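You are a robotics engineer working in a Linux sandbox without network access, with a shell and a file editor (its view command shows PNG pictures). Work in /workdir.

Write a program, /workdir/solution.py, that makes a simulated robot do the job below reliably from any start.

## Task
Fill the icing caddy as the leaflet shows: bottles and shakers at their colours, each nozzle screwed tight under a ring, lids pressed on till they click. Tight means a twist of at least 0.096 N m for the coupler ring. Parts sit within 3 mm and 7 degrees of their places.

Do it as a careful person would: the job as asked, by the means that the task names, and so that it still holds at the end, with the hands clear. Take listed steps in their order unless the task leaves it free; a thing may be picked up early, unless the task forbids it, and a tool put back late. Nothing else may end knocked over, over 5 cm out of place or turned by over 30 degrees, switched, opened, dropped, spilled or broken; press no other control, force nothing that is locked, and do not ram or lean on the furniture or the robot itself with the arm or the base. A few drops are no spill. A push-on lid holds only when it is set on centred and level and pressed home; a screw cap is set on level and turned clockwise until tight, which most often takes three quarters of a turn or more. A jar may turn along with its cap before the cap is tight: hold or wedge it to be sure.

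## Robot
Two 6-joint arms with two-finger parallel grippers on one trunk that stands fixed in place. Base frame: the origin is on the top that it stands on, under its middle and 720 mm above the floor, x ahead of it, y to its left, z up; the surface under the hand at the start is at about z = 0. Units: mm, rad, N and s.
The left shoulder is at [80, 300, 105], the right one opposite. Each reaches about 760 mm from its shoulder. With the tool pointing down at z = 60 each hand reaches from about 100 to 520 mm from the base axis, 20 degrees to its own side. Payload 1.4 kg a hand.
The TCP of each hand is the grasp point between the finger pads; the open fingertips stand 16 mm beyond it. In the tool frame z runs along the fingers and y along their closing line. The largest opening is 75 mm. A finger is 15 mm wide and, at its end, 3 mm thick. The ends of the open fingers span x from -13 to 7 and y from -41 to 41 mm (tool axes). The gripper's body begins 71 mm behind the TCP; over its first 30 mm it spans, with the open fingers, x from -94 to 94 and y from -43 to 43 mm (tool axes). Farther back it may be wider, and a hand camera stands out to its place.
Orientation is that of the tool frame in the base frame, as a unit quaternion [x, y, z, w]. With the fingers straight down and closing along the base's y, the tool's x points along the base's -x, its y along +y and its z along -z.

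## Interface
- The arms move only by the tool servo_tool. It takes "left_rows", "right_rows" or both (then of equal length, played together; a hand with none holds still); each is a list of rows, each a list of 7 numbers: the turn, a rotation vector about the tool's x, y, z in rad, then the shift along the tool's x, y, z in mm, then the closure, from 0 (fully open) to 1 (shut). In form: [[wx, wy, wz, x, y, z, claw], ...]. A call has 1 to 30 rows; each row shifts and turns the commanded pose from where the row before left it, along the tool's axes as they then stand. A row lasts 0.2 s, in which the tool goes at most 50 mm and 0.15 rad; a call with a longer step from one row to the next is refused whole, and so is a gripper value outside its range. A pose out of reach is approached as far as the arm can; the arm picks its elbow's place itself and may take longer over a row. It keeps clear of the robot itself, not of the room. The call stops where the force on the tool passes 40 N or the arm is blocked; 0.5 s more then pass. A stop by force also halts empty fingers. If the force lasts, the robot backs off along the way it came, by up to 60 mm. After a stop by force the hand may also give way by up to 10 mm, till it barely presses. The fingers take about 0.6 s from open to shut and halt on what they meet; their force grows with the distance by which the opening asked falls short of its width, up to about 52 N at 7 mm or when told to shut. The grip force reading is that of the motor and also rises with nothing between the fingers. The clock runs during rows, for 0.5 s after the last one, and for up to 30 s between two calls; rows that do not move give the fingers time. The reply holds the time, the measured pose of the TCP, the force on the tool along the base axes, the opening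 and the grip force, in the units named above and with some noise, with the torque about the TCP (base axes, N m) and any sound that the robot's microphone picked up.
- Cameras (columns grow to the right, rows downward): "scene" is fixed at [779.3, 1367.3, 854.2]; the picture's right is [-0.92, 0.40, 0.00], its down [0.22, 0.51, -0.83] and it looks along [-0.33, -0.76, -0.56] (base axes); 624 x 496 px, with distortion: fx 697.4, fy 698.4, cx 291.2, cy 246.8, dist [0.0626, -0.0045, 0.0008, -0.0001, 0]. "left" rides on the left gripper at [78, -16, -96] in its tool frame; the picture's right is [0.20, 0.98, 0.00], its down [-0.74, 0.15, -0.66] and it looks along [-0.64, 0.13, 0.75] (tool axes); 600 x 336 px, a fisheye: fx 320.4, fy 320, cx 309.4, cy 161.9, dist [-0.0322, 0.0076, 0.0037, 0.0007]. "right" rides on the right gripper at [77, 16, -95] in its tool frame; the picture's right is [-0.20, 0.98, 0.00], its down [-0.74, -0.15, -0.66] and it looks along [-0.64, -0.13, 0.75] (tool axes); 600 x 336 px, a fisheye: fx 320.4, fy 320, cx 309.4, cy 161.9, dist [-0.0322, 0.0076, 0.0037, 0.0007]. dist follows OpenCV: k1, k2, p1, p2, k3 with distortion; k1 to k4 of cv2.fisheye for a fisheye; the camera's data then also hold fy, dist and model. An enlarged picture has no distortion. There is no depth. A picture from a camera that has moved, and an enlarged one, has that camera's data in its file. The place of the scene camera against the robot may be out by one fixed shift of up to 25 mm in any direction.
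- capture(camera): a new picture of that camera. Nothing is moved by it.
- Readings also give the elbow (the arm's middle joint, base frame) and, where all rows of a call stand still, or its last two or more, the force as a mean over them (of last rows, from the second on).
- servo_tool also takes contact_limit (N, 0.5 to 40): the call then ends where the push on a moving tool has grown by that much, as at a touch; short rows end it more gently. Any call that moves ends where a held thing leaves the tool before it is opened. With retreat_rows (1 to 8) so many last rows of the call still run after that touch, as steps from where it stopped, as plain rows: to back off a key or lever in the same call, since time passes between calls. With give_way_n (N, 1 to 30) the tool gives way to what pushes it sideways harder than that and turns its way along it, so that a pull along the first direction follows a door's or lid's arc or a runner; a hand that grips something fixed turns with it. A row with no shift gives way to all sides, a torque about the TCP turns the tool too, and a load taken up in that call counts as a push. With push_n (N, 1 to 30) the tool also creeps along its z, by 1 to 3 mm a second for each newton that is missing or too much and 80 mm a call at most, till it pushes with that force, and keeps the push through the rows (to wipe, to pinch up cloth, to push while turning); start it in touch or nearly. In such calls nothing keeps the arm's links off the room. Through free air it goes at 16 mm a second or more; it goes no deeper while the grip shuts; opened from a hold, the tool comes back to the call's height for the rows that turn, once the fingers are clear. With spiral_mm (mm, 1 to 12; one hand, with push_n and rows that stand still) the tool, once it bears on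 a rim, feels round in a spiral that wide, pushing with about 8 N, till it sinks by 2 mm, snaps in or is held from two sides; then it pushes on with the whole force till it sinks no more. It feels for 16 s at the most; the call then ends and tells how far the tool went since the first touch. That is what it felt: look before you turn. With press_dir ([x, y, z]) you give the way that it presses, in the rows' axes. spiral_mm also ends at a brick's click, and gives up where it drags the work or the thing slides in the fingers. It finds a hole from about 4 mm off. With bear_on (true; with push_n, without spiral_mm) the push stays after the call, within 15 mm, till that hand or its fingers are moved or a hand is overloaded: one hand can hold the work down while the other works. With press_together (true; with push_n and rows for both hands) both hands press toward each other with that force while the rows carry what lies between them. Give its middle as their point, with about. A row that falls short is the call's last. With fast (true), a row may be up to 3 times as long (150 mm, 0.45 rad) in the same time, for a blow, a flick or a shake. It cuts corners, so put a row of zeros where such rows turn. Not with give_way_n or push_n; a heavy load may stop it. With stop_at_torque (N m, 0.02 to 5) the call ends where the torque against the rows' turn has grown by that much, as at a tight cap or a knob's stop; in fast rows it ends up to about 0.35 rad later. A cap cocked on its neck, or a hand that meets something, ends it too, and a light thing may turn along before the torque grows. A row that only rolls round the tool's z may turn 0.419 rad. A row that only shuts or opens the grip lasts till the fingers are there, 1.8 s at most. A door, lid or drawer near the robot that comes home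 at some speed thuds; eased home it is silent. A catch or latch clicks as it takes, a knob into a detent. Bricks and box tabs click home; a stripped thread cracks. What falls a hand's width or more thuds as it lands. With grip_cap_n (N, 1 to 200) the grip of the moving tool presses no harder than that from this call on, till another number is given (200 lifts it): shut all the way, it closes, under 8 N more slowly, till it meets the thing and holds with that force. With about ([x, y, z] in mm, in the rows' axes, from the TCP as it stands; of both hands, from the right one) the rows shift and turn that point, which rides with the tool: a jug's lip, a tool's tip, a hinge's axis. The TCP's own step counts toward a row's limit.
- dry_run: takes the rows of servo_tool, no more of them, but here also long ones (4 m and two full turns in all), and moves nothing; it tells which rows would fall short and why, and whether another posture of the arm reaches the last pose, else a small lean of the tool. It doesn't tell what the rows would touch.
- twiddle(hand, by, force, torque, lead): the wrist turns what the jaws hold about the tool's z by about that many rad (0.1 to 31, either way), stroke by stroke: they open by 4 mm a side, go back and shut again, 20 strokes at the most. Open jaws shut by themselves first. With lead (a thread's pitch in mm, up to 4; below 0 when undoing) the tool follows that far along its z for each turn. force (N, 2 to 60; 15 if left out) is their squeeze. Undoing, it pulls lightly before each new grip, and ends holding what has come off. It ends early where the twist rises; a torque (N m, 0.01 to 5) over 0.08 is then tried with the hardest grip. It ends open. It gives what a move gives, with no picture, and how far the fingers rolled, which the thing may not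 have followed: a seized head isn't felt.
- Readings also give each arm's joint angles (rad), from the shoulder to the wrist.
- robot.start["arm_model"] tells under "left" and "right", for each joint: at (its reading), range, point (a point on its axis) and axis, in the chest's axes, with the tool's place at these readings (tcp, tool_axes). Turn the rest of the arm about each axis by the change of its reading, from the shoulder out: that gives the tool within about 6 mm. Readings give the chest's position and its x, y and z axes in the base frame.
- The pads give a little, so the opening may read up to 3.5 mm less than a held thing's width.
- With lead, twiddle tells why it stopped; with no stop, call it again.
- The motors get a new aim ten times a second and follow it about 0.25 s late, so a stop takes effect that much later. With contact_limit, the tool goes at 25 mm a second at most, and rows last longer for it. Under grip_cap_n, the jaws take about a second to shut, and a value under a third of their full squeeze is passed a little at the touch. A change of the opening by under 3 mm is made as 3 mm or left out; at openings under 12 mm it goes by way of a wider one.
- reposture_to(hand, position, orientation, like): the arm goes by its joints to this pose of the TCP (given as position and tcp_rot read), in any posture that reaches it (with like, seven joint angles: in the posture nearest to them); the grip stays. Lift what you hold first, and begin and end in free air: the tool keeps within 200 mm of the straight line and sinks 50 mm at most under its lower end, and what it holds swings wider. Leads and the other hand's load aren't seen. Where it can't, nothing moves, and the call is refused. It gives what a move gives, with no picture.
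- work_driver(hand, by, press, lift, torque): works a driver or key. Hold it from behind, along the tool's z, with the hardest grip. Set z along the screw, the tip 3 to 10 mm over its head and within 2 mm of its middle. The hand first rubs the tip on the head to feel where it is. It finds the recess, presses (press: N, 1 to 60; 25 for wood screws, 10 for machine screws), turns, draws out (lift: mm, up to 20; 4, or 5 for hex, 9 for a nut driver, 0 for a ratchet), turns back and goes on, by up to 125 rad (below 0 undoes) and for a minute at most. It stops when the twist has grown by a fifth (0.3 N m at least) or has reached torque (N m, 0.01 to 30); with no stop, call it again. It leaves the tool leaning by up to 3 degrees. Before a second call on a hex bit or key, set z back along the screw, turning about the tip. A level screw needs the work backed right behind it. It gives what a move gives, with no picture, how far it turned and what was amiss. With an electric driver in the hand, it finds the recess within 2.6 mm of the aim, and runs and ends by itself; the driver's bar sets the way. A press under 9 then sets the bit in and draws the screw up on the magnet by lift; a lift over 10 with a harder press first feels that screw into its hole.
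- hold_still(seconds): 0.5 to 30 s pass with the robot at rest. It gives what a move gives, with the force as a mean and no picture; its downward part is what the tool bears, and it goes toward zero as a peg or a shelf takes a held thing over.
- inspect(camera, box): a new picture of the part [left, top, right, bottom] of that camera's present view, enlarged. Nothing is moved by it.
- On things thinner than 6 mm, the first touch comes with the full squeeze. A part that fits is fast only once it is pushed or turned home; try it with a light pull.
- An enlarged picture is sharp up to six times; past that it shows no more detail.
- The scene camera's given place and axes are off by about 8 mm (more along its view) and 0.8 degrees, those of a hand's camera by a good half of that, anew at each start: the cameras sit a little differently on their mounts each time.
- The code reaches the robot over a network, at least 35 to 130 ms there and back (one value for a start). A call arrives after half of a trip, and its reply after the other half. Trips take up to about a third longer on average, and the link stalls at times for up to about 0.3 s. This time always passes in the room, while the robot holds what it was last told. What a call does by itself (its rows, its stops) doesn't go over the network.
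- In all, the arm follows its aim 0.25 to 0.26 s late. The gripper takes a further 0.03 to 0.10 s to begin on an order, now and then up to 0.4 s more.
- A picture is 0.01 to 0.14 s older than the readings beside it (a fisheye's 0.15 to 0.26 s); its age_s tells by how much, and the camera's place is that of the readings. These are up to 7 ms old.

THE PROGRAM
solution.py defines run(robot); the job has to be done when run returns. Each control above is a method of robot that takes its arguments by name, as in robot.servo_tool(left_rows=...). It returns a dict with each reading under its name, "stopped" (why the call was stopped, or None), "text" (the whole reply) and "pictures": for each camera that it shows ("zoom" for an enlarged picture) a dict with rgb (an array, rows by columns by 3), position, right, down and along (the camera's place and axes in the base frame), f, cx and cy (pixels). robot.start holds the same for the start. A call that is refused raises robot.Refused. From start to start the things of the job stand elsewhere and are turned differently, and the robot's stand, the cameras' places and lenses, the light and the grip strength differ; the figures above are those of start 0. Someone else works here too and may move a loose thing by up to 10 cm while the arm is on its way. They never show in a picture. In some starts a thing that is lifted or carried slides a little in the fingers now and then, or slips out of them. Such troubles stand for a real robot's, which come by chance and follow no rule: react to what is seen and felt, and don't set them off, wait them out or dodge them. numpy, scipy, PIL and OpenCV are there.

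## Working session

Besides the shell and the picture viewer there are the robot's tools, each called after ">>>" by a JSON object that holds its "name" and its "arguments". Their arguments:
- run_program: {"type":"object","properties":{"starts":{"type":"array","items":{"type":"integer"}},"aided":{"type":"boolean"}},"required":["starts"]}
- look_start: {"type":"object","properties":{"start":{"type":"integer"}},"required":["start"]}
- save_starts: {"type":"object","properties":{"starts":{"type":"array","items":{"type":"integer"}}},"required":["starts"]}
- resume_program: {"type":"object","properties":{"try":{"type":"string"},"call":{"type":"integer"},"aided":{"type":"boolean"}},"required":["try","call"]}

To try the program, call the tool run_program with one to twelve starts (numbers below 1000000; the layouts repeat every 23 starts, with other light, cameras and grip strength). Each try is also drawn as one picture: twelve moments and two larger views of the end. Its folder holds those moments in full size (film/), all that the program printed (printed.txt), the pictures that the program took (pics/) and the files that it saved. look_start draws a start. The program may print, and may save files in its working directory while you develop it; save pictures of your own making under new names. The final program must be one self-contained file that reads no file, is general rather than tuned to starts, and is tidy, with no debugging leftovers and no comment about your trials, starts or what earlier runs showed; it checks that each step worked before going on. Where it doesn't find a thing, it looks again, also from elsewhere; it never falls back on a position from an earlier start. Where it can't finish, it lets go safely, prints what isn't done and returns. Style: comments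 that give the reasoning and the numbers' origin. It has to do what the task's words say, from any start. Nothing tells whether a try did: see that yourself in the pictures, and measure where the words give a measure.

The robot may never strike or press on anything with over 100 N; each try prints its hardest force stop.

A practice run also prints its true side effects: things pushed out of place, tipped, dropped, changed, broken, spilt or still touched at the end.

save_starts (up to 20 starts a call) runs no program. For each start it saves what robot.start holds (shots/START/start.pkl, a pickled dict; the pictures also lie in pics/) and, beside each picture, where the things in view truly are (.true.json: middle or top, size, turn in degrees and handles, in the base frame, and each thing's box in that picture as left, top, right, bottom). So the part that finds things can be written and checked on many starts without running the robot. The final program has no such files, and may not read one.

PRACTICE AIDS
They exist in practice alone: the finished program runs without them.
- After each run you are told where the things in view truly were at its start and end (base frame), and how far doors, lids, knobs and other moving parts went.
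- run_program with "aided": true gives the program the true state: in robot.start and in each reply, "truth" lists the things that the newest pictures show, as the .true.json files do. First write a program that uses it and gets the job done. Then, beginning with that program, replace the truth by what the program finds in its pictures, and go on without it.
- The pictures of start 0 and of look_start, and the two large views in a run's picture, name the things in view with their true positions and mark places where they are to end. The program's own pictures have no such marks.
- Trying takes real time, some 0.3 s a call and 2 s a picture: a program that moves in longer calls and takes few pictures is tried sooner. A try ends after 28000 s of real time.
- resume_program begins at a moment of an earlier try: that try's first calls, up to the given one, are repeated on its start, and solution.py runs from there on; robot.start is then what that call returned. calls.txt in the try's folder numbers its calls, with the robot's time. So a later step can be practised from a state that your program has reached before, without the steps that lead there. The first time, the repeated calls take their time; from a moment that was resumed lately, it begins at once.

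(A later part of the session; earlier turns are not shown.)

>>> {"name": "run_program", "arguments": {"starts": [1000,1001,1002,1003,1004,1005,1006,1007,1008,1009,1010,1011]}}

```text
start 1000: the program ran to its end; ended at 1662 s after 895 calls; force stops 0; side effects: none; picture: runs/041_start1000/film.png
truly, at the start (base frame, mm): sprinkle shaker middle [529.0, 618.0, 26.0], turned -74.0 degrees; icing bottle middle [537.0, 382.0, 49.0], turned -31.0 degrees; icing nozzle middle [435.0, 351.0, 22.0], turned 4.0 degrees; icing bottle middle [668.0, 347.0, 49.0], turned -124.0 degrees; icing nozzle middle [288.0, 287.0, 22.0], turned 120.0 degrees; icing bottle middle [675.0, 489.0, 49.0], turned -4.0 degrees; icing nozzle middle [210.0, 302.0, 16.0], turned 9.0 degrees; icing bottle middle [732.0, 449.0, 49.0], turned -127.0 degrees; icing nozzle middle [223.0, 166.0, 22.0], turned -135.0 degrees; sprinkle shaker middle [576.0, 476.0, 32.0], turned 131.0 degrees; sprinkle shaker middle [421.0, 537.0, 26.0], turned -72.0 degrees; coupler ring middle [200.0, 36.0, 14.0], turned -135.0 degrees; coupler ring middle [159.0, 4.0, 14.0], turned -135.0 degrees; coupler ring middle [124.0, 130.0, 13.0], turned 42.0 degrees; coupler ring middle [110.0, 32.0, 14.0], turned -29.0 degrees; shaker lid middle [258.0, 4.0, 13.0], turned -135.0 degrees
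truly, at the end (base frame, mm): sprinkle shaker middle [353.0, 162.0, 38.0], turned -68.0 degrees; icing bottle middle [467.0, 185.0, 55.0], turned -47.0 degrees; icing nozzle middle [467.0, 185.0, 106.0], turned -42.0 degrees; icing bottle middle [421.0, 139.0, 55.0], turned -46.0 degrees; icing nozzle middle [330.0, 50.0, 106.0], turned 93.0 degrees; icing bottle middle [376.0, 94.0, 55.0], turned 44.0 degrees; icing nozzle middle [376.0, 94.0, 106.0], turned -153.0 degrees; icing bottle middle [330.0, 49.0, 55.0], turned 134.0 degrees; icing nozzle middle [422.0, 139.0, 106.0], turned -100.0 degrees; sprinkle shaker middle [399.0, 208.0, 38.0], turned 152.0 degrees; sprinkle shaker middle [307.0, 117.0, 38.0], turned -7.0 degrees; coupler ring middle [467.0, 185.0, 88.0], turned -33.0 degrees; coupler ring middle [421.0, 139.0, 88.0], turned -101.0 degrees; coupler ring middle [330.0, 49.0, 88.0], turned -92.0 degrees; coupler ring middle [376.0, 94.0, 88.0], turned -155.0 degrees; shaker lid middle [353.0, 162.0, 63.0], turned -5.0 degrees
The caddy is filled.

start 1001: the program ran to its end; ended at 2073 s after 1235 calls; force stops 0; side effects: none; picture: runs/041_start1001/film.png
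truly, at the start (base frame, mm): sprinkle shaker middle [585.0, 567.0, 32.0], turned -39.0 degrees; icing bottle middle [534.0, 368.0, 49.0], turned -161.0 degrees; icing nozzle middle [376.0, 363.0, 22.0], turned -158.0 degrees; icing bottle middle [658.0, 339.0, 49.0], turned -135.0 degrees; icing nozzle middle [255.0, 350.0, 16.0], turned 18.0 degrees; icing bottle middle [660.0, 433.0, 49.0], turned 177.0 degrees; icing nozzle middle [235.0, 220.0, 22.0], turned -97.0 degrees; icing bottle middle [718.0, 400.0, 49.0], turned -135.0 degrees; icing nozzle middle [197.0, 129.0, 22.0], turned -54.0 degrees; sprinkle shaker middle [441.0, 625.0, 26.0], turned -22.0 degrees; sprinkle shaker middle [447.0, 414.0, 32.0], turned 77.0 degrees; coupler ring middle [209.0, 53.0, 14.0], turned -135.0 degrees; coupler ring middle [159.0, 4.0, 14.0], turned -135.0 degrees; coupler ring middle [118.0, 130.0, 11.0], turned -42.0 degrees; coupler ring middle [110.0, 53.0, 14.0], turned -135.0 degrees; shaker lid middle [258.0, 4.0, 13.0], turned -135.0 degrees
truly, at the end (base frame, mm): sprinkle shaker middle [354.0, 163.0, 38.0], turned -55.0 degrees; icing bottle middle [467.0, 185.0, 55.0], turned 133.0 degrees; icing nozzle middle [377.0, 95.0, 106.0], turned 144.0 degrees; icing bottle middle [422.0, 140.0, 55.0], turned 134.0 degrees; icing nozzle middle [422.0, 141.0, 106.0], turned 36.0 degrees; icing bottle middle [377.0, 94.0, 55.0], turned 45.0 degrees; icing nozzle middle [331.0, 50.0, 106.0], turned -82.0 degrees; icing bottle middle [331.0, 49.0, 55.0], turned -138.0 degrees; icing nozzle middle [468.0, 185.0, 106.0], turned -19.0 degrees; sprinkle shaker middle [399.0, 208.0, 38.0], turned 143.0 degrees; sprinkle shaker middle [309.0, 117.0, 38.0], turned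 45.0 degrees; coupler ring middle [467.0, 185.0, 88.0], turned -108.0 degrees; coupler ring middle [422.0, 140.0, 88.0], turned -84.0 degrees; coupler ring middle [331.0, 49.0, 88.0], turned 176.0 degrees; coupler ring middle [377.0, 94.0, 88.0], turned -12.0 degrees; shaker lid middle [354.0, 163.0, 63.0], turned -5.0 degrees
The caddy is filled.

start 1002: the program ran to its end; ended at 2099 s after 1224 calls; force stops 0; side effects: none; picture: runs/041_start1002/film.png
truly, at the start (base frame, mm): sprinkle shaker middle [609.0, 624.0, 26.0], turned 117.0 degrees; icing bottle middle [564.0, 416.0, 49.0], turned 180.0 degrees; icing nozzle middle [384.0, 332.0, 22.0], turned -132.0 degrees; icing bottle middle [689.0, 315.0, 49.0], turned -102.0 degrees; icing nozzle middle [261.0, 285.0, 16.0], turned 4.0 degrees; icing bottle middle [642.0, 472.0, 49.0], turned -36.0 degrees; icing nozzle middle [265.0, 209.0, 22.0], turned -135.0 degrees; icing bottle middle [716.0, 431.0, 49.0], turned -76.0 degrees; icing nozzle middle [141.0, 250.0, 16.0], turned 5.0 degrees; sprinkle shaker middle [549.0, 531.0, 32.0], turned 155.0 degrees; sprinkle shaker middle [491.0, 392.0, 32.0], turned 68.0 degrees; coupler ring middle [209.0, 53.0, 14.0], turned -135.0 degrees; coupler ring middle [176.0, 8.0, 14.0], turned -45.0 degrees; coupler ring middle [197.0, 112.0, 14.0], turned 39.0 degrees; coupler ring middle [121.0, 143.0, 11.0], turned -81.0 degrees; shaker lid middle [278.0, 1.0, 13.0], turned -19.0 degrees
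truly, at the end (base frame, mm): sprinkle shaker middle [354.0, 162.0, 38.0], turned 104.0 degrees; icing bottle middle [467.0, 185.0, 55.0], turned 136.0 degrees; icing nozzle middle [467.0, 185.0, 106.0], turned -131.0 degrees; icing bottle middle [422.0, 140.0, 55.0], turned -134.0 degrees; icing nozzle middle [377.0, 94.0, 106.0], turned 13.0 degrees; icing bottle middle [377.0, 94.0, 55.0], turned -136.0 degrees; icing nozzle middle [421.0, 140.0, 106.0], turned -118.0 degrees; icing bottle middle [331.0, 49.0, 55.0], turned 133.0 degrees; icing nozzle middle [331.0, 49.0, 106.0], turned -168.0 degrees; sprinkle shaker middle [399.0, 208.0, 38.0], turned 135.0 degrees; sprinkle shaker middle [308.0, 118.0, 38.0], turned 146.0 degrees; coupler ring middle [422.0, 140.0, 88.0], turned -113.0 degrees; coupler ring middle [467.0, 185.0, 88.0], turned 33.0 degrees; coupler ring middle [377.0, 94.0, 88.0], turned 21.0 degrees; coupler ring middle [331.0, 49.0, 88.0], turned 137.0 degrees; shaker lid middle [354.0, 162.0, 63.0], turned 135.0 degrees
the brown shaker does not go in
The caddy is filled.

start 1003: the program ran to its end; ended at 2197 s after 1360 calls; force stops 0; side effects: none; picture: runs/041_start1003/film.png
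truly, at the start (base frame, mm): sprinkle shaker middle [548.0, 616.0, 16.0], turned -130.0 degrees; icing bottle middle [597.0, 400.0, 49.0], turned -135.0 degrees; icing nozzle middle [392.0, 305.0, 22.0], turned 158.0 degrees; icing bottle middle [697.0, 300.0, 49.0], turned 11.0 degrees; icing nozzle middle [340.0, 286.0, 22.0], turned 54.0 degrees; icing bottle middle [658.0, 460.0, 49.0], turned -135.0 degrees; icing nozzle middle [137.0, 226.0, 16.0], turned 82.0 degrees; icing bottle middle [684.0, 406.0, 49.0], turned 138.0 degrees; icing nozzle middle [145.0, 202.0, 8.0], turned 38.0 degrees; sprinkle shaker middle [533.0, 513.0, 32.0], turned -134.0 degrees; sprinkle shaker middle [475.0, 356.0, 32.0], turned -79.0 degrees; coupler ring middle [209.0, 53.0, 14.0], turned -135.0 degrees; coupler ring middle [133.0, -11.0, 14.0], turned 68.0 degrees; coupler ring middle [182.0, 105.0, 14.0], turned -30.0 degrees; coupler ring middle [60.0, 148.0, 8.0], turned 47.0 degrees; shaker lid middle [258.0, 4.0, 13.0], turned -135.0 degrees
truly, at the end (base frame, mm): sprinkle shaker middle [353.0, 163.0, 38.0], turned 132.0 degrees; icing bottle middle [467.0, 184.0, 55.0], turned 135.0 degrees; icing nozzle middle [422.0, 139.0, 106.0], turned 88.0 degrees; icing bottle middle [422.0, 140.0, 55.0], turned 44.0 degrees; icing nozzle middle [467.0, 184.0, 106.0], turned 13.0 degrees; icing bottle middle [376.0, 94.0, 55.0], turned 134.0 degrees; icing nozzle middle [376.0, 94.0, 106.0], turned -56.0 degrees; icing bottle middle [330.0, 50.0, 55.0], turned 45.0 degrees; icing nozzle middle [157.0, 199.0, 8.0], turned 22.0 degrees; sprinkle shaker middle [398.0, 207.0, 38.0], turned 135.0 degrees; sprinkle shaker middle [307.0, 117.0, 38.0], turned -105.0 degrees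; coupler ring middle [467.0, 184.0, 88.0], turned -105.0 degrees; coupler ring middle [376.0, 94.0, 88.0], turned 56.0 degrees; coupler ring middle [422.0, 140.0, 88.0], turned 22.0 degrees; coupler ring middle [60.0, 148.0, 8.0], turned 47.0 degrees; shaker lid middle [353.0, 163.0, 63.0], turned -60.0 degrees
no nozzle is to be found within reach
no nozzle is to be found within reach
Not done: nozzle of the orange bottle, ring of the orange bottle

start 1004: the program ran to its end; ended at 1664 s after 913 calls; force stops 0; side effects: none; picture: runs/041_start1004/film.png
truly, at the start (base frame, mm): sprinkle shaker middle [530.0, 579.0, 32.0], turned -98.0 degrees; icing bottle middle [512.0, 419.0, 49.0], turned 4.0 degrees; icing nozzle middle [365.0, 383.0, 22.0], turned -105.0 degrees; icing bottle middle [622.0, 375.0, 49.0], turned -135.0 degrees; icing nozzle middle [248.0, 282.0, 22.0], turned -107.0 degrees; icing bottle middle [554.0, 508.0, 49.0], turned -135.0 degrees; icing nozzle middle [230.0, 244.0, 22.0], turned -135.0 degrees; icing bottle middle [682.0, 435.0, 49.0], turned -135.0 degrees; icing nozzle middle [177.0, 226.0, 22.0], turned 171.0 degrees; sprinkle shaker middle [453.0, 619.0, 26.0], turned 165.0 degrees; sprinkle shaker middle [324.0, 498.0, 26.0], turned 178.0 degrees; coupler ring middle [171.0, 69.0, 14.0], turned -35.0 degrees; coupler ring middle [118.0, 16.0, 14.0], turned 95.0 degrees; coupler ring middle [136.0, 168.0, 14.0], turned 11.0 degrees; coupler ring middle [101.0, 86.0, 14.0], turned -55.0 degrees; shaker lid middle [235.0, 13.0, 13.0], turned -60.0 degrees
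truly, at the end (base frame, mm): sprinkle shaker middle [317.0, 198.0, 38.0], turned 39.0 degrees; icing bottle middle [431.0, 219.0, 55.0], turned -45.0 degrees; icing nozzle middle [431.0, 219.0, 106.0], turned -130.0 degrees; icing bottle middle [386.0, 175.0, 55.0], turned -137.0 degrees; icing nozzle middle [386.0, 175.0, 106.0], turned -144.0 degrees; icing bottle middle [341.0, 129.0, 55.0], turned 136.0 degrees; icing nozzle middle [341.0, 129.0, 106.0], turned 144.0 degrees; icing bottle middle [295.0, 84.0, 55.0], turned 134.0 degrees; icing nozzle middle [295.0, 84.0, 106.0], turned 89.0 degrees; sprinkle shaker middle [363.0, 243.0, 38.0], turned -74.0 degrees; sprinkle shaker middle [272.0, 153.0, 38.0], turned -176.0 degrees; coupler ring middle [431.0, 219.0, 88.0], turned 14.0 degrees; coupler ring middle [386.0, 175.0, 88.0], turned 164.0 degrees; coupler ring middle [341.0, 129.0, 88.0], turned 79.0 degrees; coupler ring middle [295.0, 84.0, 88.0], turned 12.0 degrees; shaker lid middle [317.0, 198.0, 63.0], turned 45.0 degrees
a nozzle is no longer where it was
The caddy is filled.

start 1005: the program ran to its end; ended at 1824 s after 1056 calls; force stops 0; side effects: none; picture: runs/041_start1005/film.png
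truly, at the start (base frame, mm): sprinkle shaker middle [615.0, 651.0, 32.0], turned -86.0 degrees; icing bottle middle [525.0, 433.0, 49.0], turned -108.0 degrees; icing nozzle middle [294.0, 428.0, 16.0], turned 123.0 degrees; icing bottle middle [720.0, 382.0, 49.0], turned -129.0 degrees; icing nozzle middle [302.0, 330.0, 22.0], turned -132.0 degrees; icing bottle middle [651.0, 567.0, 49.0], turned 150.0 degrees; icing nozzle middle [253.0, 313.0, 22.0], turned 34.0 degrees; icing bottle middle [700.0, 471.0, 49.0], turned 55.0 degrees; icing nozzle middle [264.0, 247.0, 22.0], turned -91.0 degrees; sprinkle shaker middle [569.0, 562.0, 32.0], turned -135.0 degrees; sprinkle shaker middle [449.0, 463.0, 32.0], turned 162.0 degrees; coupler ring middle [209.0, 124.0, 14.0], turned -135.0 degrees; coupler ring middle [159.0, 74.0, 14.0], turned -135.0 degrees; coupler ring middle [139.0, 198.0, 14.0], turned -167.0 degrees; coupler ring middle [110.0, 124.0, 14.0], turned -135.0 degrees; shaker lid middle [284.0, 54.0, 13.0], turned -23.0 degrees
truly, at the end (base frame, mm): sprinkle shaker middle [353.0, 233.0, 38.0], turned -81.0 degrees; icing bottle middle [466.0, 256.0, 55.0], turned -135.0 degrees; icing nozzle middle [466.0, 256.0, 106.0], turned 86.0 degrees; icing bottle middle [421.0, 210.0, 55.0], turned -135.0 degrees; icing nozzle middle [421.0, 210.0, 106.0], turned -165.0 degrees; icing bottle middle [376.0, 165.0, 55.0], turned 43.0 degrees; icing nozzle middle [331.0, 120.0, 106.0], turned -28.0 degrees; icing bottle middle [331.0, 120.0, 55.0], turned 43.0 degrees; icing nozzle middle [376.0, 165.0, 106.0], turned -163.0 degrees; sprinkle shaker middle [399.0, 278.0, 38.0], turned -131.0 degrees; sprinkle shaker middle [308.0, 188.0, 38.0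], turned 122.0 degrees; coupler ring middle [466.0, 256.0, 88.0], turned -52.0 degrees; coupler ring middle [421.0, 210.0, 88.0], turned -86.0 degrees; coupler ring middle [331.0, 120.0, 88.0], turned 64.0 degrees; coupler ring middle [376.0, 165.0, 88.0], turned 103.0 degrees; shaker lid middle [353.0, 233.0, 63.0], turned 115.0 degrees
a shaker is no longer where it was
The caddy is filled.

start 1006: the program ran to its end; ended at 1783 s after 996 calls; force stops 0; side effects: none; picture: runs/041_start1006/film.png
truly, at the start (base frame, mm): sprinkle shaker middle [580.0, 577.0, 32.0], turned 125.0 degrees; icing bottle middle [517.0, 361.0, 49.0], turned 126.0 degrees; icing nozzle middle [391.0, 406.0, 19.0], turned -171.0 degrees; icing bottle middle [658.0, 339.0, 49.0], turned -135.0 degrees; icing nozzle middle [219.0, 348.0, 16.0], turned -173.0 degrees; icing bottle middle [665.0, 502.0, 49.0], turned -97.0 degrees; icing nozzle middle [148.0, 270.0, 16.0], turned 48.0 degrees; icing bottle middle [716.0, 437.0, 49.0], turned 21.0 degrees; icing nozzle middle [239.0, 223.0, 22.0], turned -54.0 degrees; sprinkle shaker middle [558.0, 524.0, 32.0], turned 118.0 degrees; sprinkle shaker middle [473.0, 456.0, 32.0], turned 25.0 degrees; coupler ring middle [209.0, 53.0, 14.0], turned -135.0 degrees; coupler ring middle [159.0, 4.0, 14.0], turned -135.0 degrees; coupler ring middle [185.0, 204.0, 11.0], turned 22.0 degrees; coupler ring middle [117.0, 80.0, 14.0], turned 93.0 degrees; shaker lid middle [258.0, 19.0, 13.0], turned 16.0 degrees
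truly, at the end (base frame, mm): sprinkle shaker middle [354.0, 163.0, 38.0], turned 137.0 degrees; icing bottle middle [467.0, 184.0, 55.0], turned 45.0 degrees; icing nozzle middle [422.0, 139.0, 106.0], turned -174.0 degrees; icing bottle middle [422.0, 139.0, 55.0], turned 45.0 degrees; icing nozzle middle [467.0, 185.0, 106.0], turned -154.0 degrees; icing bottle middle [376.0, 94.0, 55.0], turned 135.0 degrees; icing nozzle middle [331.0, 49.0, 106.0], turned -135.0 degrees; icing bottle middle [331.0, 49.0, 55.0], turned -137.0 degrees; icing nozzle middle [376.0, 93.0, 106.0], turned -100.0 degrees; sprinkle shaker middle [398.0, 208.0, 38.0], turned 138.0 degrees; sprinkle shaker middle [308.0, 117.0, 38.0], turned 132.0 degrees; coupler ring middle [422.0, 139.0, 88.0], turned -104.0 degrees; coupler ring middle [467.0, 184.0, 88.0], turned -75.0 degrees; coupler ring middle [331.0, 49.0, 88.0], turned -40.0 degrees; coupler ring middle [376.0, 94.0, 88.0], turned -148.0 degrees; shaker lid middle [354.0, 163.0, 63.0], turned -180.0 degrees
The caddy is filled.

start 1007: the program ran to its end; ended at 1890 s after 1067 calls; force stops 0; side effects: none; picture: runs/041_start1007/film.png
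truly, at the start (base frame, mm): sprinkle shaker middle [575.0, 642.0, 16.0], turned -134.0 degrees; icing bottle middle [593.0, 435.0, 49.0], turned 86.0 degrees; icing nozzle middle [395.0, 423.0, 16.0], turned 133.0 degrees; icing bottle middle [717.0, 380.0, 49.0], turned 108.0 degrees; icing nozzle middle [354.0, 323.0, 22.0], turned 146.0 degrees; icing bottle middle [717.0, 528.0, 49.0], turned 88.0 degrees; icing nozzle middle [278.0, 346.0, 16.0], turned 17.0 degrees; icing bottle middle [758.0, 462.0, 49.0], turned 177.0 degrees; icing nozzle middle [231.0, 284.0, 8.0], turned -142.0 degrees; sprinkle shaker middle [638.0, 520.0, 32.0], turned 59.0 degrees; sprinkle shaker middle [510.0, 412.0, 32.0], turned -69.0 degrees; coupler ring middle [244.0, 88.0, 14.0], turned -135.0 degrees; coupler ring middle [193.0, 22.0, 14.0], turned 90.0 degrees; coupler ring middle [192.0, 207.0, 11.0], turned 12.0 degrees; coupler ring middle [168.0, 107.0, 14.0], turned -25.0 degrees; shaker lid middle [313.0, 21.0, 13.0], turned 137.0 degrees
truly, at the end (base frame, mm): sprinkle shaker middle [583.0, 737.0, 16.0], turned 171.0 degrees; icing bottle middle [502.0, 221.0, 55.0], turned 44.0 degrees; icing nozzle middle [411.0, 130.0, 106.0], turned 155.0 degrees; icing bottle middle [457.0, 175.0, 55.0], turned 44.0 degrees; icing nozzle middle [503.0, 221.0, 106.0], turned 172.0 degrees; icing bottle middle [411.0, 130.0, 55.0], turned 45.0 degrees; icing nozzle middle [457.0, 175.0, 106.0], turned 14.0 degrees; icing bottle middle [366.0, 85.0, 55.0], turned 45.0 degrees; icing nozzle middle [366.0, 86.0, 106.0], turned -94.0 degrees; sprinkle shaker middle [434.0, 243.0, 38.0], turned 75.0 degrees; sprinkle shaker middle [343.0, 153.0, 38.0], turned -103.0 degrees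; coupler ring middle [457.0, 175.0, 88.0], turned -106.0 degrees; coupler ring middle [502.0, 221.0, 88.0], turned 139.0 degrees; coupler ring middle [366.0, 85.0, 88.0], turned -60.0 degrees; coupler ring middle [411.0, 130.0, 88.0], turned 24.0 degrees; shaker lid middle [343.0, 153.0, 63.0], turned -80.0 degrees
a shaker is no longer where it was
no shaker is to be found within reach
no shaker is to be found within reach
Not done: purple shaker, lid of the purple shaker

start 1008: the program ran to its end; ended at 1602 s after 835 calls; force stops 0; side effects: none; picture: runs/041_start1008/film.png
truly, at the start (base frame, mm): sprinkle shaker middle [89.0, 14.0, 26.0], turned -99.0 degrees; icing bottle middle [261.0, -188.0, 49.0], turned -172.0 degrees; icing bottle middle [405.0, -134.0, 49.0], turned -117.0 degrees; icing bottle middle [207.0, -119.0, 49.0], turned -51.0 degrees; icing nozzle middle [151.0, -538.0, 22.0], turned -54.0 degrees; icing bottle middle [352.0, -43.0, 49.0], turned 6.0 degrees; icing nozzle middle [170.0, -589.0, 22.0], turned 44.0 degrees; sprinkle shaker middle [9.0, -99.0, 26.0], turned 122.0 degrees; sprinkle shaker middle [165.0, -214.0, 32.0], turned 135.0 degrees; coupler ring middle [269.0, -672.0, 14.0], turned -105.0 degrees; coupler ring middle [260.0, -735.0, 14.0], turned -90.0 degrees; coupler ring middle [19.0, -693.0, 8.0], turned 26.0 degrees; coupler ring middle [205.0, -756.0, 14.0], turned 157.0 degrees; shaker lid middle [330.0, -665.0, 13.0], turned -90.0 degrees; shaker lid middle [330.0, -735.0, 13.0], turned -90.0 degrees; shaker lid middle [383.0, -753.0, 13.0], turned -87.0 degrees
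truly, at the end (base frame, mm): sprinkle shaker middle [284.0, -484.0, 38.0], turned 111.0 degrees; icing bottle middle [350.0, -390.0, 55.0], turned 179.0 degrees; icing nozzle middle [349.0, -517.0, 106.0], turned 101.0 degrees; icing bottle middle [349.0, -453.0, 55.0], turned 88.0 degrees; icing nozzle middle [348.0, -581.0, 106.0], turned 154.0 degrees; icing bottle middle [349.0, -517.0, 55.0], turned -92.0 degrees; icing nozzle middle [349.0, -453.0, 106.0], turned -34.0 degrees; icing bottle middle [349.0, -581.0, 55.0], turned -92.0 degrees; icing nozzle middle [349.0, -390.0, 106.0], turned 104.0 degrees; sprinkle shaker middle [285.0, -420.0, 38.0], turned -165.0 degrees; sprinkle shaker middle [284.0, -549.0, 38.0], turned -42.0 degrees; coupler ring middle [349.0, -453.0, 88.0], turned -123.0 degrees; coupler ring middle [349.0, -517.0, 88.0], turned -121.0 degrees; coupler ring middle [350.0, -390.0, 88.0], turned 100.0 degrees; coupler ring middle [349.0, -581.0, 88.0], turned -125.0 degrees; shaker lid middle [285.0, -420.0, 63.0], turned -65.0 degrees
a bottle slipped out of the fingers
The caddy is filled.

start 1009: the program ran to its end; ended at 31 s after 15 calls; force stops 0; side effects: none; picture: runs/041_start1009/film.png
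truly, at the start (base frame, mm): sprinkle shaker middle [776.0, 185.0, 26.0], turned -135.0 degrees; icing bottle middle [689.0, -18.0, 49.0], turned 102.0 degrees; icing nozzle middle [487.0, 189.0, 16.0], turned 23.0 degrees; icing bottle middle [705.0, -125.0, 49.0], turned 180.0 degrees; icing bottle middle [788.0, -28.0, 49.0], turned -114.0 degrees; icing nozzle middle [336.0, 165.0, 16.0], turned 128.0 degrees; icing bottle middle [780.0, -109.0, 49.0], turned -105.0 degrees; icing nozzle middle [214.0, 188.0, 16.0], turned 31.0 degrees; sprinkle shaker middle [774.0, 82.0, 32.0], turned -87.0 degrees; sprinkle shaker middle [618.0, 268.0, 26.0], turned 38.0 degrees; coupler ring middle [115.0, -10.0, 14.0], turned -180.0 degrees; coupler ring middle [115.0, 60.0, 14.0], turned -180.0 degrees; shaker lid middle [185.0, -80.0, 13.0], turned -180.0 degrees; shaker lid middle [110.0, -98.0, 13.0], turned 28.0 degrees; shaker lid middle [198.0, -141.0, 13.0], turned -64.0 degrees; icing caddy middle [365.0, -65.0, 20.0], turned -180.0 degrees
truly, at the end (base frame, mm): sprinkle shaker middle [776.0, 185.0, 26.0], turned -135.0 degrees; icing bottle middle [689.0, -18.0, 49.0], turned 102.0 degrees; icing nozzle middle [487.0, 189.0, 16.0], turned 23.0 degrees; icing bottle middle [705.0, -125.0, 49.0], turned 180.0 degrees; icing bottle middle [788.0, -28.0, 49.0], turned -114.0 degrees; icing nozzle middle [336.0, 165.0, 16.0], turned 128.0 degrees; icing bottle middle [780.0, -109.0, 49.0], turned -105.0 degrees; icing nozzle middle [214.0, 188.0, 16.0], turned 31.0 degrees; sprinkle shaker middle [774.0, 82.0, 32.0], turned -87.0 degrees; sprinkle shaker middle [618.0, 268.0, 26.0], turned 38.0 degrees; coupler ring middle [185.0, -10.0, 14.0], turned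 -180.0 degrees; coupler ring middle [115.0, -10.0, 14.0], turned -180.0 degrees; coupler ring middle [135.0, 110.0, 11.0], turned -4.0 degrees; coupler ring middle [115.0, 60.0, 14.0], turned -180.0 degrees; shaker lid middle [185.0, -80.0, 13.0], turned -180.0 degrees; shaker lid middle [110.0, -98.0, 13.0], turned 28.0 degrees
the caddy is not to be seen
Not done: pink bottle, blue bottle, green bottle, orange bottle, nozzle of the pink bottle, nozzle of the blue bottle, nozzle of the green bottle, nozzle of the orange bottle, ring of the pink bottle, ring of the blue bottle, ring of the green bottle, ring of the orange bottle, red shaker, purple shaker, brown shaker, lid of the red shaker, lid of the purple shaker, lid of the brown shaker

start 1010: the program ran to its end; ended at 2363 s after 1361 calls; force stops 0; side effects: none; picture: runs/041_start1010/film.png
truly, at the start (base frame, mm): sprinkle shaker middle [419.0, 682.0, 26.0], turned 13.0 degrees; icing bottle middle [515.0, 426.0, 49.0], turned -14.0 degrees; icing nozzle middle [383.0, 377.0, 22.0], turned -145.0 degrees; icing bottle middle [658.0, 410.0, 49.0], turned -135.0 degrees; icing nozzle middle [330.0, 334.0, 22.0], turned 68.0 degrees; icing bottle middle [657.0, 530.0, 49.0], turned -135.0 degrees; icing nozzle middle [180.0, 297.0, 8.0], turned -126.0 degrees; icing bottle middle [692.0, 464.0, 49.0], turned -114.0 degrees; icing nozzle middle [233.0, 216.0, 22.0], turned -35.0 degrees; sprinkle shaker middle [579.0, 569.0, 32.0], turned 62.0 degrees; sprinkle shaker middle [479.0, 507.0, 32.0], turned 118.0 degrees; coupler ring middle [209.0, 124.0, 14.0], turned -135.0 degrees; coupler ring middle [159.0, 74.0, 14.0], turned -135.0 degrees; coupler ring middle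 [194.0, 366.0, 8.0], turned -147.0 degrees; coupler ring middle [110.0, 124.0, 14.0], turned -135.0 degrees; shaker lid middle [252.0, 83.0, 13.0], turned -17.0 degrees
truly, at the end (base frame, mm): sprinkle shaker middle [353.0, 233.0, 38.0], turned -102.0 degrees; icing bottle middle [467.0, 255.0, 55.0], turned -45.0 degrees; icing nozzle middle [421.0, 210.0, 106.0], turned 174.0 degrees; icing bottle middle [421.0, 210.0, 55.0], turned -136.0 degrees; icing nozzle middle [467.0, 255.0, 106.0], turned 33.0 degrees; icing bottle middle [376.0, 165.0, 55.0], turned -137.0 degrees; icing nozzle middle [296.0, 317.0, 14.0], turned -92.0 degrees; icing bottle middle [331.0, 121.0, 55.0], turned 135.0 degrees; icing nozzle middle [376.0, 165.0, 106.0], turned -87.0 degrees; sprinkle shaker middle [399.0, 278.0, 38.0], turned 87.0 degrees; sprinkle shaker middle [307.0, 188.0, 38.0], turned 77.0 degrees; coupler ring middle [467.0, 255.0, 88.0], turned -95.0 degrees; coupler ring middle [421.0, 210.0, 88.0], turned -22.0 degrees; coupler ring middle [376.0, 165.0, 88.0], turned 160.0 degrees; coupler ring middle [110.0, 124.0, 14.0], turned -135.0 degrees; shaker lid middle [353.0, 233.0, 63.0], turned 120.0 degrees
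a bottle slipped out of the fingers
a nozzle slipped out of the fingers
no nozzle is to be found within reach
no nozzle is to be found within reach
Not done: nozzle of the orange bottle, ring of the orange bottle

start 1011: the program ran to its end; ended at 1925 s after 1114 calls; force stops 0; side effects: none; picture: runs/041_start1011/film.png
truly, at the start (base frame, mm): sprinkle shaker middle [663.0, 535.0, 32.0], turned 23.0 degrees; icing bottle middle [512.0, 349.0, 49.0], turned 103.0 degrees; icing nozzle middle [437.0, 311.0, 22.0], turned 180.0 degrees; icing bottle middle [658.0, 339.0, 49.0], turned -135.0 degrees; icing nozzle middle [199.0, 327.0, 16.0], turned -150.0 degrees; icing bottle middle [662.0, 426.0, 49.0], turned 55.0 degrees; icing nozzle middle [200.0, 253.0, 8.0], turned 6.0 degrees; icing bottle middle [718.0, 400.0, 49.0], turned -135.0 degrees; icing nozzle middle [169.0, 252.0, 16.0], turned -103.0 degrees; sprinkle shaker middle [562.0, 483.0, 32.0], turned -57.0 degrees; sprinkle shaker middle [274.0, 520.0, 26.0], turned -121.0 degrees; coupler ring middle [229.0, 49.0, 14.0], turned -96.0 degrees; coupler ring middle [148.0, -8.0, 14.0], turned -104.0 degrees; coupler ring middle [196.0, 141.0, 14.0], turned 52.0 degrees; coupler ring middle [66.0, 90.0, 11.0], turned 136.0 degrees; shaker lid middle [258.0, 4.0, 13.0], turned -135.0 degrees
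truly, at the end (base frame, mm): sprinkle shaker middle [353.0, 162.0, 38.0], turned 54.0 degrees; icing bottle middle [466.0, 185.0, 55.0], turned 45.0 degrees; icing nozzle middle [466.0, 185.0, 106.0], turned 123.0 degrees; icing bottle middle [421.0, 139.0, 55.0], turned 135.0 degrees; icing nozzle middle [421.0, 140.0, 106.0], turned 126.0 degrees; icing bottle middle [376.0, 94.0, 55.0], turned -45.0 degrees; icing nozzle middle [330.0, 49.0, 106.0], turned -58.0 degrees; icing bottle middle [331.0, 49.0, 55.0], turned 135.0 degrees; icing nozzle middle [376.0, 93.0, 106.0], turned -148.0 degrees; sprinkle shaker middle [398.0, 208.0, 38.0], turned -26.0 degrees; sprinkle shaker middle [307.0, 117.0, 38.0], turned -113.0 degrees; coupler ring middle [421.0, 139.0, 88.0], turned -31.0 degrees; coupler ring middle [376.0, 94.0, 88.0], turned -60.0 degrees; coupler ring middle [466.0, 185.0, 88.0], turned 116.0 degrees; coupler ring middle [331.0, 49.0, 88.0], turned -179.0 degrees; shaker lid middle [353.0, 162.0, 63.0], turned 0.0 degrees
The caddy is filled.
```

```bash
cd /workdir && ls && wc -l src/* && cat exp/main.py | head -80
```

```text
exp
final_a.py
pics
runs
shots
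solution.py
src
src_ctx10a
src_ctx11a
src_ctx11b
src_ctx5
src_ctx6
src_ctx8a
src_ctx9
start0
tools
v
   148 src/a_geometry.py
   221 src/b_shapes.py
    46 src/bb_kinds.py
   227 src/c_vision.py
   248 src/d_arm.py
   225 src/e_world.py
   110 src/ee_room.py
   116 src/ef_pilot.py
   383 src/f_eyes.py
   146 src/g_plan.py
   497 src/h_job.py
    13 src/i_run.py
  2380 total
def run(robot):
    robot=Rec(robot);j=J[0]=resumed(robot)
    try:
        if not j:j=J[0]=Job(robot);j.begin();say('cpu',time.process_time(),{k.name:len(j.world.all(k)) for k in KINDS})
        say('caddy',j.world.caddy.local[:3,3],bearing(j.world.caddy.local[:3,0])/DEG)
        j.work()
        j.finish()
        say('caddy',j.world.caddy.local[:3,3],bearing(j.world.caddy.local[:3,0])/DEG)
    except Abort:print('ABORT')
    except Exception:
        say(traceback.format_exc());print('CRASH',traceback.format_exc()[-300:])
    print('undone',len([p.name for p in j.places if not p.done]),'cpu',int(time.process_time()))
```

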